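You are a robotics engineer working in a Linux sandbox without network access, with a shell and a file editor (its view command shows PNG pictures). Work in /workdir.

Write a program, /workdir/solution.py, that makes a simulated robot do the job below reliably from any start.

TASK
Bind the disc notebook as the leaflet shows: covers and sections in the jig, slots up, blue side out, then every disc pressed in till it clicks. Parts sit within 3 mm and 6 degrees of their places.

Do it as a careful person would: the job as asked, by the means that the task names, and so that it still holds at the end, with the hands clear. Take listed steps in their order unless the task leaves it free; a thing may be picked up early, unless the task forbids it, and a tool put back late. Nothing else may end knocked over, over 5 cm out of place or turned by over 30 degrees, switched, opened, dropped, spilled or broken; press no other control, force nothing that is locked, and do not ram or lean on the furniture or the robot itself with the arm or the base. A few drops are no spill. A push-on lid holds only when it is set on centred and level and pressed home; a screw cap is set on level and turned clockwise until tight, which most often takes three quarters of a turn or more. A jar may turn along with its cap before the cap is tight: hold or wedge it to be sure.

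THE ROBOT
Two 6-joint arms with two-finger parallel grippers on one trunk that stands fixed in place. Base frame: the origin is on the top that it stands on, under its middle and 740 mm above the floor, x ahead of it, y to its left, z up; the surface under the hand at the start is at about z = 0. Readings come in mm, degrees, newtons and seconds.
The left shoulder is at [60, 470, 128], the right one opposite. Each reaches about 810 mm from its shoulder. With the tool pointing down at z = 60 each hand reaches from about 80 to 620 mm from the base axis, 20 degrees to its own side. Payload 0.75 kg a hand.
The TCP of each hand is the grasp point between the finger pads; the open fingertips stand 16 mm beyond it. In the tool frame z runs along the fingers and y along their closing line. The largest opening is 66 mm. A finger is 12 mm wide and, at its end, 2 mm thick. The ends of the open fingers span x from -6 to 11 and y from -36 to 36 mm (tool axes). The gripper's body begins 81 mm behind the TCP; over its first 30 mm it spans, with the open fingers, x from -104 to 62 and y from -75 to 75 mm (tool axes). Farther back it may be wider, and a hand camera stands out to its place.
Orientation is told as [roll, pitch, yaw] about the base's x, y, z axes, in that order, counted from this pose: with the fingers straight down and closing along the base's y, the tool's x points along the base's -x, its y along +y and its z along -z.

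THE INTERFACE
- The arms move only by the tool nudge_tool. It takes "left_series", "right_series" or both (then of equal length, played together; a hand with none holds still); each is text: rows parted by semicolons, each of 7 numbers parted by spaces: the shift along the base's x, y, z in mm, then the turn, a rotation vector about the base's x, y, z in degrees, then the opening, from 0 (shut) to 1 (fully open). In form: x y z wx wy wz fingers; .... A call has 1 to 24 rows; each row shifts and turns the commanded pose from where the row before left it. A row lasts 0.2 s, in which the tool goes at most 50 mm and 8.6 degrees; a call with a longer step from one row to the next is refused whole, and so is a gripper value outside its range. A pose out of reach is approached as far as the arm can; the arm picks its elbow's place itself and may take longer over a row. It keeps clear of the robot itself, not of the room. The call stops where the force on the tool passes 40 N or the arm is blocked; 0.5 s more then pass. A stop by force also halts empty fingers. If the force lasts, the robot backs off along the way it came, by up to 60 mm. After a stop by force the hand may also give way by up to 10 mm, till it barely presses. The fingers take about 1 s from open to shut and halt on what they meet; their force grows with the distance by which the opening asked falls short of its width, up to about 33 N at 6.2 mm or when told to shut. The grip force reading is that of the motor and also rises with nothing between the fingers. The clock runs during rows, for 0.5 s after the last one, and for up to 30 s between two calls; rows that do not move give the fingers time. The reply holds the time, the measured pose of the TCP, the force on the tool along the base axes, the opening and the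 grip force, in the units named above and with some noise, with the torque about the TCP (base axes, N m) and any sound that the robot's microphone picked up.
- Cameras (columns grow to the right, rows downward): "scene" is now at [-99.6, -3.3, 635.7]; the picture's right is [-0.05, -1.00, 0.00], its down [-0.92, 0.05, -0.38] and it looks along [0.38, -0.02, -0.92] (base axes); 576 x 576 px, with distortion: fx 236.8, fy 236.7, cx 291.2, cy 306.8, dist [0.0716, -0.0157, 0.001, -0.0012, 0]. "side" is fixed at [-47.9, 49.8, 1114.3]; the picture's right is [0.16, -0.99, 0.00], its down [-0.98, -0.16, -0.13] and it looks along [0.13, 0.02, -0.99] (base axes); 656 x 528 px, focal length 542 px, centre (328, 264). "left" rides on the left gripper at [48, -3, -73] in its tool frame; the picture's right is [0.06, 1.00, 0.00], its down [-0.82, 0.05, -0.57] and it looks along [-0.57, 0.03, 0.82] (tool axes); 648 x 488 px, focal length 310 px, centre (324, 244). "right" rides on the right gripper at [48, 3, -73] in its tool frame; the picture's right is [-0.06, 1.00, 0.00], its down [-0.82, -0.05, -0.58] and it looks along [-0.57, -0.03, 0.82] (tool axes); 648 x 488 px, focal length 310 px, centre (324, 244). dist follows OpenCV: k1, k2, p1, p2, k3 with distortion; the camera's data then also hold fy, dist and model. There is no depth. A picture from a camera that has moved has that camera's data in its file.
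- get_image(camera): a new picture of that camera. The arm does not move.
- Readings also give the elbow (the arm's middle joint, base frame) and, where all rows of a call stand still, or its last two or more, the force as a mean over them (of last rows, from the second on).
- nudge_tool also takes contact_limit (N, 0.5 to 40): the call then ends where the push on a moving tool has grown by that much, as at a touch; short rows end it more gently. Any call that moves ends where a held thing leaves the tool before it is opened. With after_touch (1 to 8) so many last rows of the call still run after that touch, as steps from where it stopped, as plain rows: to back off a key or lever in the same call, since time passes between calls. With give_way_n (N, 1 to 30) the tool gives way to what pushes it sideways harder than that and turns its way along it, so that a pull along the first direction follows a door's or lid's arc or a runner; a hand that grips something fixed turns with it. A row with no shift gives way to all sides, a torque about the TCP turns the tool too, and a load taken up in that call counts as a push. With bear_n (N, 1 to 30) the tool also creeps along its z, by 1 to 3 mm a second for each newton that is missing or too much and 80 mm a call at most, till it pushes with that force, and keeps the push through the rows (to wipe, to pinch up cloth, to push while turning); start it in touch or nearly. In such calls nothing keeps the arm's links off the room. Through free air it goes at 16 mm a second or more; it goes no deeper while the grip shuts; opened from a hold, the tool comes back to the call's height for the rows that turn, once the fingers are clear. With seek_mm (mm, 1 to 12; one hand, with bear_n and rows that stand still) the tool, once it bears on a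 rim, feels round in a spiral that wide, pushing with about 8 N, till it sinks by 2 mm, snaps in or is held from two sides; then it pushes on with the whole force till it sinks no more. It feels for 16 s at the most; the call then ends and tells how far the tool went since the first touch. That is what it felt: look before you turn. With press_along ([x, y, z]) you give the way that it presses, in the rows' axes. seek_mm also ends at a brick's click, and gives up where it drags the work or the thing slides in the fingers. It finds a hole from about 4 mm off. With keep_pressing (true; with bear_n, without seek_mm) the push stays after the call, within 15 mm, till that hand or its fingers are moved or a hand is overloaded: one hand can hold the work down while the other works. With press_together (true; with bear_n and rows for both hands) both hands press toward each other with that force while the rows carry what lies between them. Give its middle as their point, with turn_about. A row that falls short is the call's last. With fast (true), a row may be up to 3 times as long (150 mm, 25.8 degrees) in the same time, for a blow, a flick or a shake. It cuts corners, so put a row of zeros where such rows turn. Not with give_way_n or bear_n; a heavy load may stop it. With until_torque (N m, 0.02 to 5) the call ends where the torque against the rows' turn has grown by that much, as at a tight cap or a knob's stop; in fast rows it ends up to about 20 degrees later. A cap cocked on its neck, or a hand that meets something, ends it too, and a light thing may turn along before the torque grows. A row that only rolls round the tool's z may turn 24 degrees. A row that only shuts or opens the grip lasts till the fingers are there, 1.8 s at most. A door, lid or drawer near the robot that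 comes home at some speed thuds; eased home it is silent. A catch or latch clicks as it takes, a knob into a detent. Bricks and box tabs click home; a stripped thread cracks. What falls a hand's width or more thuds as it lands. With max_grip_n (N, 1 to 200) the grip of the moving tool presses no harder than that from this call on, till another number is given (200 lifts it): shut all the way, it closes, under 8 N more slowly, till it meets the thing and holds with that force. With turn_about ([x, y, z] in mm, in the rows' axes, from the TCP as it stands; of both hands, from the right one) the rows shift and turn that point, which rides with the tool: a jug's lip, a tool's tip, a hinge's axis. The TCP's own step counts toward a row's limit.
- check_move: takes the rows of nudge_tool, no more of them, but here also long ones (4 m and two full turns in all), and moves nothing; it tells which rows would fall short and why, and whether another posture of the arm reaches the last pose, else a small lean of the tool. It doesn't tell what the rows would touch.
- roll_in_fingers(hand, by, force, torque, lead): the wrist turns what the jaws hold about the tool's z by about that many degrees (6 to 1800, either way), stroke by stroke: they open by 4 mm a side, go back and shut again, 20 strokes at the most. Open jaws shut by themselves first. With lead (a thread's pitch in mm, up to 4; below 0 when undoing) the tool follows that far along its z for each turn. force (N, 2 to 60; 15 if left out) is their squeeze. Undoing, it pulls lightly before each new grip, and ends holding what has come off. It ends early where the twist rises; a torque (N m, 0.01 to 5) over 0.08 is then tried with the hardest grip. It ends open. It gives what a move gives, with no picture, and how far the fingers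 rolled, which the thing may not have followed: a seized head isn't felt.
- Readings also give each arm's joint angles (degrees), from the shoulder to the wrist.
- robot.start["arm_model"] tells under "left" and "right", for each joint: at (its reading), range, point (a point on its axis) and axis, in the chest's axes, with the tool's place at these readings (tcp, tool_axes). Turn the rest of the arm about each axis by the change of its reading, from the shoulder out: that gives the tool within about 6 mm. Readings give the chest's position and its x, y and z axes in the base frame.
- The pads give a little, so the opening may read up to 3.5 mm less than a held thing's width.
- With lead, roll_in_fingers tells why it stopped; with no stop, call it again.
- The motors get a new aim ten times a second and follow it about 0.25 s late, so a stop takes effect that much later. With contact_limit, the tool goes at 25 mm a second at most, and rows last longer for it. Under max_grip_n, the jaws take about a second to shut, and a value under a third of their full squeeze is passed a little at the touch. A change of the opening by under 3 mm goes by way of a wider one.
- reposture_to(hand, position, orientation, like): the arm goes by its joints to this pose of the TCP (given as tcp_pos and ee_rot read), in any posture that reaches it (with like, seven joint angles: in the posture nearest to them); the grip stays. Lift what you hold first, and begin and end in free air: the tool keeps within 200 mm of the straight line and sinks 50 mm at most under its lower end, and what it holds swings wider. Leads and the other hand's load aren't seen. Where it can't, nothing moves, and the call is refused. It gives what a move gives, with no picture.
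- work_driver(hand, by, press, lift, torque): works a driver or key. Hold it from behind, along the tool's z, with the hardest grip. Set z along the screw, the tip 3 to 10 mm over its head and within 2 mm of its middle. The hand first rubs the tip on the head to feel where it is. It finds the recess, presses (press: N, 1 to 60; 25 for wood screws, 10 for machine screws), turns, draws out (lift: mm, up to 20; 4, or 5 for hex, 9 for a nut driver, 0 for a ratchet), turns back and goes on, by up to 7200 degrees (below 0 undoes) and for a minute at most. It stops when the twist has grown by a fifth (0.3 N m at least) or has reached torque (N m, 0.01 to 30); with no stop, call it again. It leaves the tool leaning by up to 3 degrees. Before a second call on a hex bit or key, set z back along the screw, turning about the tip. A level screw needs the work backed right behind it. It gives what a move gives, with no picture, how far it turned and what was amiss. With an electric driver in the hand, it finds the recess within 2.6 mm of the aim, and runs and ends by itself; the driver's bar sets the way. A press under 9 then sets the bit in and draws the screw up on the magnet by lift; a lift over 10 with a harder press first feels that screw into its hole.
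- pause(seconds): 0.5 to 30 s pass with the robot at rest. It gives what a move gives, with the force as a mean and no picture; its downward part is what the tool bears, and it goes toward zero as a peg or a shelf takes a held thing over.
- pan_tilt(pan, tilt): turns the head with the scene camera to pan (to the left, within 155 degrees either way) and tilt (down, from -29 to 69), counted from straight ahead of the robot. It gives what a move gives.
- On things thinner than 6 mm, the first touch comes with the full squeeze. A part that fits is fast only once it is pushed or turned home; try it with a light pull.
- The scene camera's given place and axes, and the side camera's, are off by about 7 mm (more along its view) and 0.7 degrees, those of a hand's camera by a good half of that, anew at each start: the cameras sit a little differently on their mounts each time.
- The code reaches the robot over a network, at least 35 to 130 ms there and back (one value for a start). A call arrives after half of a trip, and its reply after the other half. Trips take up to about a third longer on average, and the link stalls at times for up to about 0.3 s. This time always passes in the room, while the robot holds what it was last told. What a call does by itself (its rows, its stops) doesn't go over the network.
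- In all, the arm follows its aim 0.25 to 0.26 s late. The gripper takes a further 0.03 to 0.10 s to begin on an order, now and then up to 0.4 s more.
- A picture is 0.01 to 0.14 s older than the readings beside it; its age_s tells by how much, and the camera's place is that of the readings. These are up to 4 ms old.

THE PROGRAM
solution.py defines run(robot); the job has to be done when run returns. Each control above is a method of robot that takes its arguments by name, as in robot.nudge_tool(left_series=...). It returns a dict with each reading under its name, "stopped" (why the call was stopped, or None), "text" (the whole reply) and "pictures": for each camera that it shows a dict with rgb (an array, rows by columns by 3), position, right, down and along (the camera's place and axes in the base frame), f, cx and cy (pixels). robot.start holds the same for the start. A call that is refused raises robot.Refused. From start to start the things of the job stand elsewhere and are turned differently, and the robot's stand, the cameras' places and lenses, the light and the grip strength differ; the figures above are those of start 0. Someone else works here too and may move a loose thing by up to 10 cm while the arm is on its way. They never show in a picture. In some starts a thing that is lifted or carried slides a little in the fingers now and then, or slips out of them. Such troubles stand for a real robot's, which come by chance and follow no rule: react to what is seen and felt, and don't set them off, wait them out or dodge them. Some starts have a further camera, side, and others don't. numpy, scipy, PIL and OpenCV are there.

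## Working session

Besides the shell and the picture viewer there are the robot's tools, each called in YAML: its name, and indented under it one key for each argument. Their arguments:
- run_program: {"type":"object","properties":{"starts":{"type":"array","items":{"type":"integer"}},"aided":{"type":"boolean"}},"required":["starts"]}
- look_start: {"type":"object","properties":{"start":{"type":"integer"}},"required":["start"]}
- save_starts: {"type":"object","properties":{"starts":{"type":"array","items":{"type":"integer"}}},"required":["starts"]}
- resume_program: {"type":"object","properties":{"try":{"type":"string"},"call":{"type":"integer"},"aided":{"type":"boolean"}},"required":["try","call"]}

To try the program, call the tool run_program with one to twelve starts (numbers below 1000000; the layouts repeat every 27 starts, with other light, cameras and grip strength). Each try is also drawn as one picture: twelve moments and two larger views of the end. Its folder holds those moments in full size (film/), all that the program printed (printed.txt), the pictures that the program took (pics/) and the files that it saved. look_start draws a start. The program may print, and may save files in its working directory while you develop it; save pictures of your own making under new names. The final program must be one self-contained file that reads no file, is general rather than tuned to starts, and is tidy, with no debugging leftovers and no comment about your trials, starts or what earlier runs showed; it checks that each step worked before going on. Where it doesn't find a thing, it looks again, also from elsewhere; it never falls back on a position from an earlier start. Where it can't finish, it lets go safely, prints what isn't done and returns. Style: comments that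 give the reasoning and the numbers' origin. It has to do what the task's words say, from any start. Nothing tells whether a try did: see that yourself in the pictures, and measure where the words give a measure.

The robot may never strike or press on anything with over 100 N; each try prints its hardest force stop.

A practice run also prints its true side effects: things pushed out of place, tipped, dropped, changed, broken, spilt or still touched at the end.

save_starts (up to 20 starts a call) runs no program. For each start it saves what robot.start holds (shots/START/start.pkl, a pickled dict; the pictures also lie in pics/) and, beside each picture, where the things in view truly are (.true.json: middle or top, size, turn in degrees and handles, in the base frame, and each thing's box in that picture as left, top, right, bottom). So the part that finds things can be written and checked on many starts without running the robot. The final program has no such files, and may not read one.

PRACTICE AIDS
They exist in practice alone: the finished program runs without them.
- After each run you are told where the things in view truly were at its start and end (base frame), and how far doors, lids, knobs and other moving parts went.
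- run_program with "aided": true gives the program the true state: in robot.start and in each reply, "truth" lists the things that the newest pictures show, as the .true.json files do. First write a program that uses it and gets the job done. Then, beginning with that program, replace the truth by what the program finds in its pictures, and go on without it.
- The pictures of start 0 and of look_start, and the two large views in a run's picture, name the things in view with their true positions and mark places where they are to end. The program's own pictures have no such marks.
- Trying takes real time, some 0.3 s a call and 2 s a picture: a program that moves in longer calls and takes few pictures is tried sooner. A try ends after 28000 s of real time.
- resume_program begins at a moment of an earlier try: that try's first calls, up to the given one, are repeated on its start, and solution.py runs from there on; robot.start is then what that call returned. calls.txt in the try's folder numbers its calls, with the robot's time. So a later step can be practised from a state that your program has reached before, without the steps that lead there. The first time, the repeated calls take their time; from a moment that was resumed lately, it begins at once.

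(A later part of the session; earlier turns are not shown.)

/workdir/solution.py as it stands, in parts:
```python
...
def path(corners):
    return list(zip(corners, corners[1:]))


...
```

View /workdir/dev/look_slips.png

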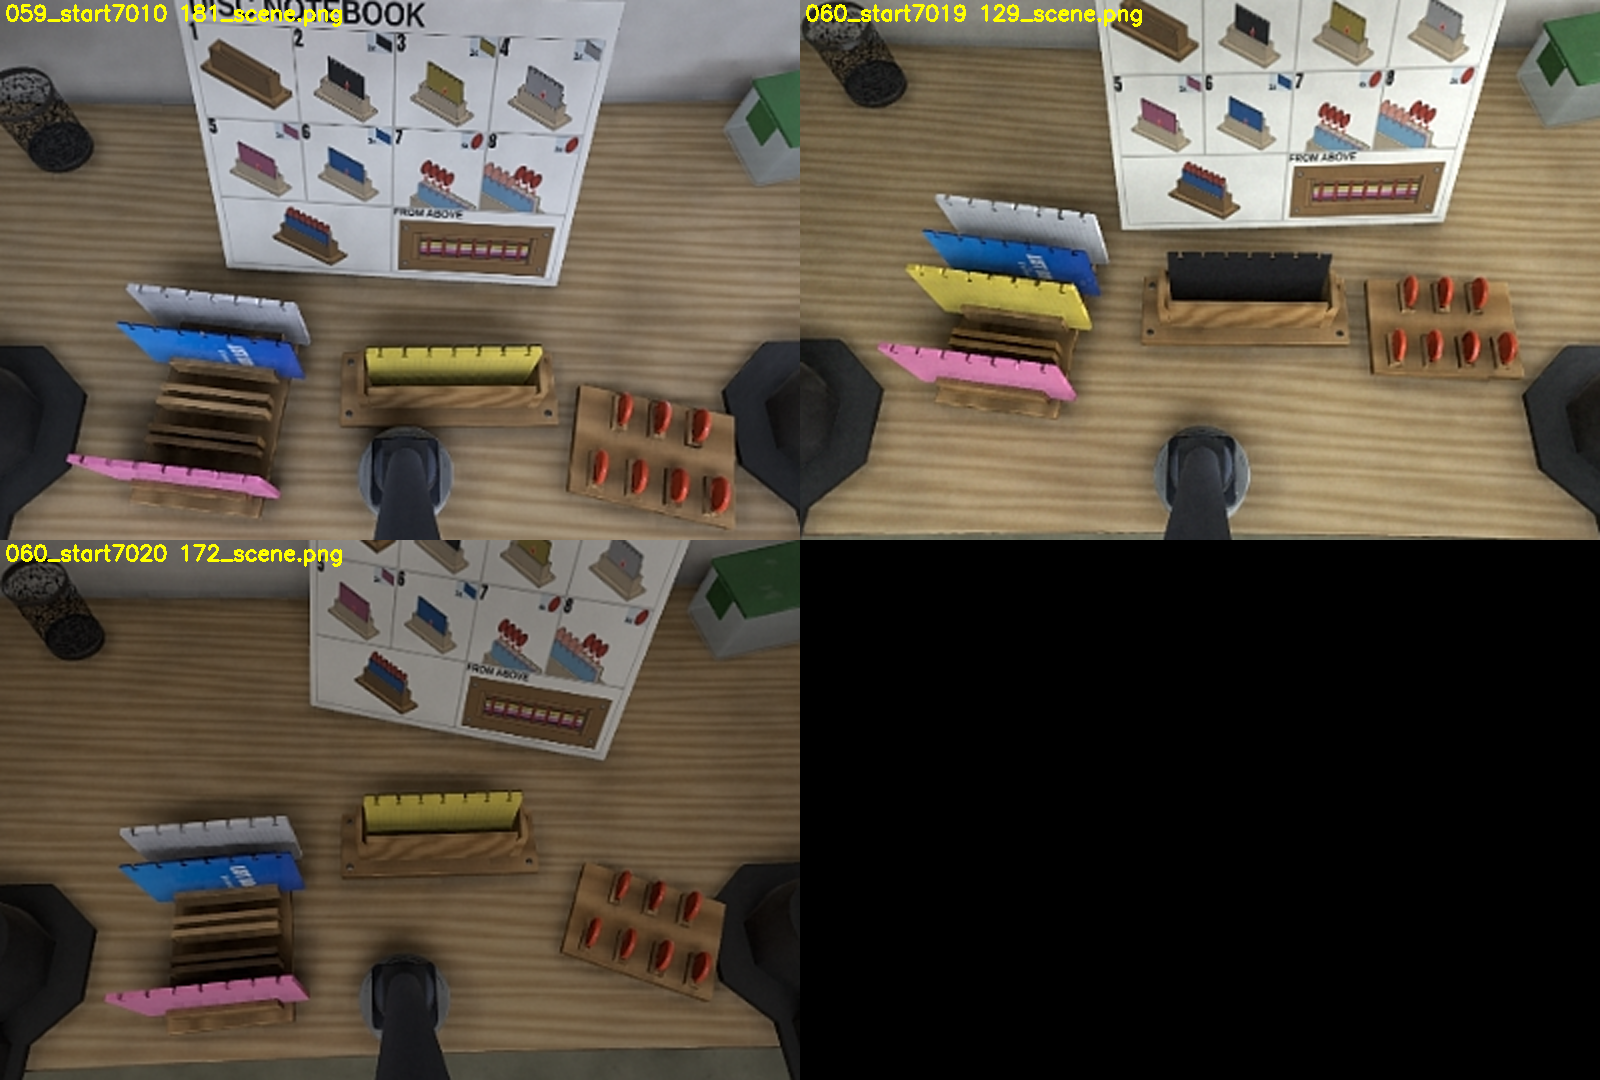

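```bash
cd /workdir && python3 - <<'E'
import cv2, numpy as np, glob, os
ims=[]
for r in ('061_start7025','061_start7027'):
    fs=sorted(glob.glob(f'runs/{r}/pics/*_scene.png'))
    print(r,[os.path.basename(f) for f in fs])
    f=[f for f in fs if int(os.path.basename(f)[:3])>80][0]
    im=cv2.imread(f)[130:400,90:490]; im=cv2.resize(im,(800,540),interpolation=cv2.INTER_CUBIC)
    cv2.putText(im,r+' '+os.path.basename(f),(5,20),0,0.7,(0,255,255),2); ims.append(im)
cv2.imwrite('dev/look_slips2.png',np.hstack(ims))
E
sed -n 180,225p src/g_discs.py; echo ----; cat runs/059_*/printed.txt runs/06[01]_*/printed.txt | sort | uniq -c; echo ----; grep -n -i "open(\|truth\|pickle\|imwrite\|note(\|checkpoint\|trial\|start [0-9]\|earlier\|TODO\|debug" solution.py; grep -n "print(" solution.py; for d in runs/059_* runs/06[01]_*; do cmp -s $d/solution.py solution.py || echo differs $d; done; tail -45 solution.py
```

```text
061_start7025 ['000_scene.png', '008_scene.png', '181_scene.png']
061_start7027 ['000_scene.png', '007_scene.png', '222_scene.png']
                if gap(goal, arm.pose())[2] > 6:
                    break               # it stands beside the notch, and more force would only shift it in the fingers
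            arm.move(raised(goal, 28), step=6)
        raise Unfinished('a disc did not click in')

    def place_disc(self, notch):
        """Bring a disc from the stand into a notch, starting afresh if the hand is stopped or loses it."""
        arm = self.disc_arm
        for _ in range(4):
            try:
                if not arm.held_width:
                    self.take_disc()
                self.press_disc(notch)
            except Blocked:
                note('blocked')
                self.rise(arm)
            except Slipped:
                note('slipped')
                print('A disc slipped out of the hand.')
                self.rise(arm)
                if notch not in self.bound and self.last_pocket not in self.pockets:
                    self.pockets.append(self.last_pocket)       # it may have dropped back in
                    if not self.sight_disc(self.last_pocket):
                        self.pockets.pop()
            if notch in self.bound or not (self.pockets or arm.held_width):
                return
        raise Unfinished('a disc could not be brought into its notch')

    def bind_discs(self):
        # From the rack's end, as on the leaflet; no disc then has to pass over another.
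        self.disc_arm.move(raised(self.disc_arm.planned(), 70))
        for notch in NOTCHES[::-1]:
            if self.pockets and notch not in self.bound:
                self.place_disc(notch)
                checkpoint(self, f'disc {len(self.bound)}')

    def check_discs(self):
        """Look from two sides that every disc that clicked is still in its notch."""
        views = []
        self.disc_arm.opening = FULL_OPENING
        for along in (-40, 40):
            self.disc_arm.move(self.at_jig((along, 0, 200), (0, self.outward)))
            views.append(self.disc_arm.look())
        note('check', np.array([colour_at(views, 'red', carry(self.seat(notch), DISC_CROWN)) for notch in NOTCHES]))
        self.bound = [notch for notch in self.bound
                      if colour_at(views, 'red', carry(self.seat(notch), DISC_CROWN)) > 0.4]
----
     27 The notebook is bound: five sheets in order, blue side out, and seven discs clicked in.
      1 The pink sheet slipped out of the hand.
      5 The white sheet slipped out of the hand.
      1 The yellow sheet slipped out of the hand.
----
738:            trial = place + nearby * size
739:            results = score(trial)
740:            place = trial[np.argmax(results)]
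931:        trials = np.concatenate([x[:, None], x[:, None] + steps], 1)
932:        x = trials[np.arange(len(x)), score(trials.reshape(-1, 6)).reshape(len(x), -1).argmax(1)]
1513:                print(f'The {colour} sheet slipped out of the hand.')
1938:                print('A disc slipped out of the hand.')
2005:        print(f'Not done: {trouble}. Sheets not in the jig: {", ".join(bench.in_rack()) or "none"}; '
2008:        print('The notebook is bound: five sheets in order, blue side out, and seven discs clicked in.')

    # ------------------------------------------------------------- the whole

    def bind(self):
        start = self.link.now['pictures']
        self.survey()
        self.calibrate(self.sheet_arm, 1, start[self.sheet_side])
        self.calibrate(self.disc_arm, -1, start[self.disc_side])
        self.read_rack()
        self.take_post()
        self.stack_sheets()
        self.bind_discs()
        self.check_discs()

    def put_back(self, arm):
        """Set the held part down where it was taken."""
        grip, lift = self.source
        self.rise(arm)
        arm.move(raised(grip, arm.planned()[2, 3] - grip[2, 3]), step=25)
        arm.settle(raised(grip, lift), 1.0)
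        arm.lower(grip)

    def withdraw(self):
        """Leave both hands empty and clear of the work."""
        for arm in self.arms.values():
            if arm.held_width:
                with contextlib.suppress(Unfinished, self.link.robot.Refused):
                    self.put_back(arm)
            with contextlib.suppress(Unfinished, self.link.robot.Refused):
                if arm.opening == 0:
                    arm.grip(arm.reading('opening') + 10)
                self.park(arm)


def run(robot):
    bench = Bench(robot)
    try:
        bench.bind()
    except (Unfinished, robot.Refused) as trouble:
        print(f'Not done: {trouble}. Sheets not in the jig: {", ".join(bench.in_rack()) or "none"}; '
              f'discs not pressed in: {len(NOTCHES) - len(bench.bound)}.')
    else:
        print('The notebook is bound: five sheets in order, blue side out, and seven discs clicked in.')
    finally:
        bench.withdraw()
```

View /workdir/dev/look_slips2.png

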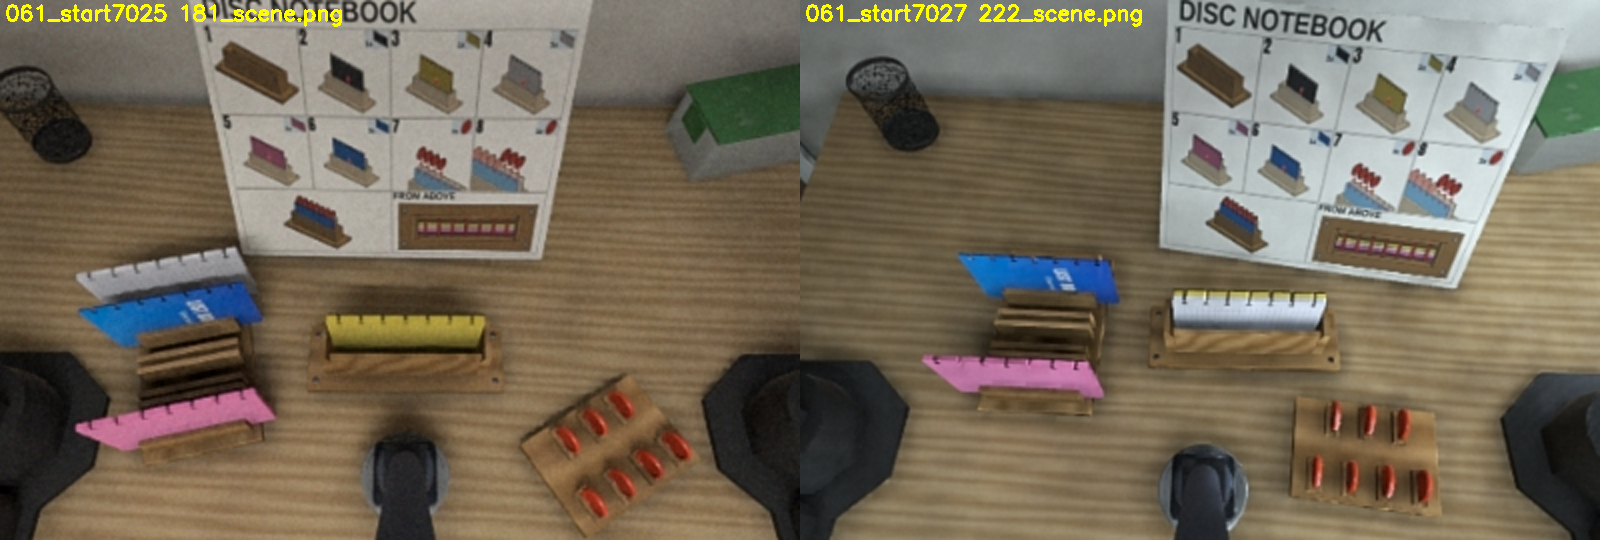

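```bash
cd /workdir && sed -n '/def check_discs/,/the whole/p' solution.py; cmp solution.py dev/final_059.py && echo unchanged
```

```text
    def check_discs(self):
        """Look from two sides that every disc that clicked is still in its notch."""
        views = []
        self.disc_arm.opening = FULL_OPENING
        for along in (-40, 40):
            self.disc_arm.move(self.at_jig((along, 0, 200), (0, self.outward)))
            views.append(self.disc_arm.look())
        self.bound = [notch for notch in self.bound
                      if colour_at(views, 'red', carry(self.seat(notch), DISC_CROWN)) > 0.4]
        if len(self.bound) < len(NOTCHES):
            raise Unfinished('a disc is missing')

    # ------------------------------------------------------------- the whole
unchanged
```

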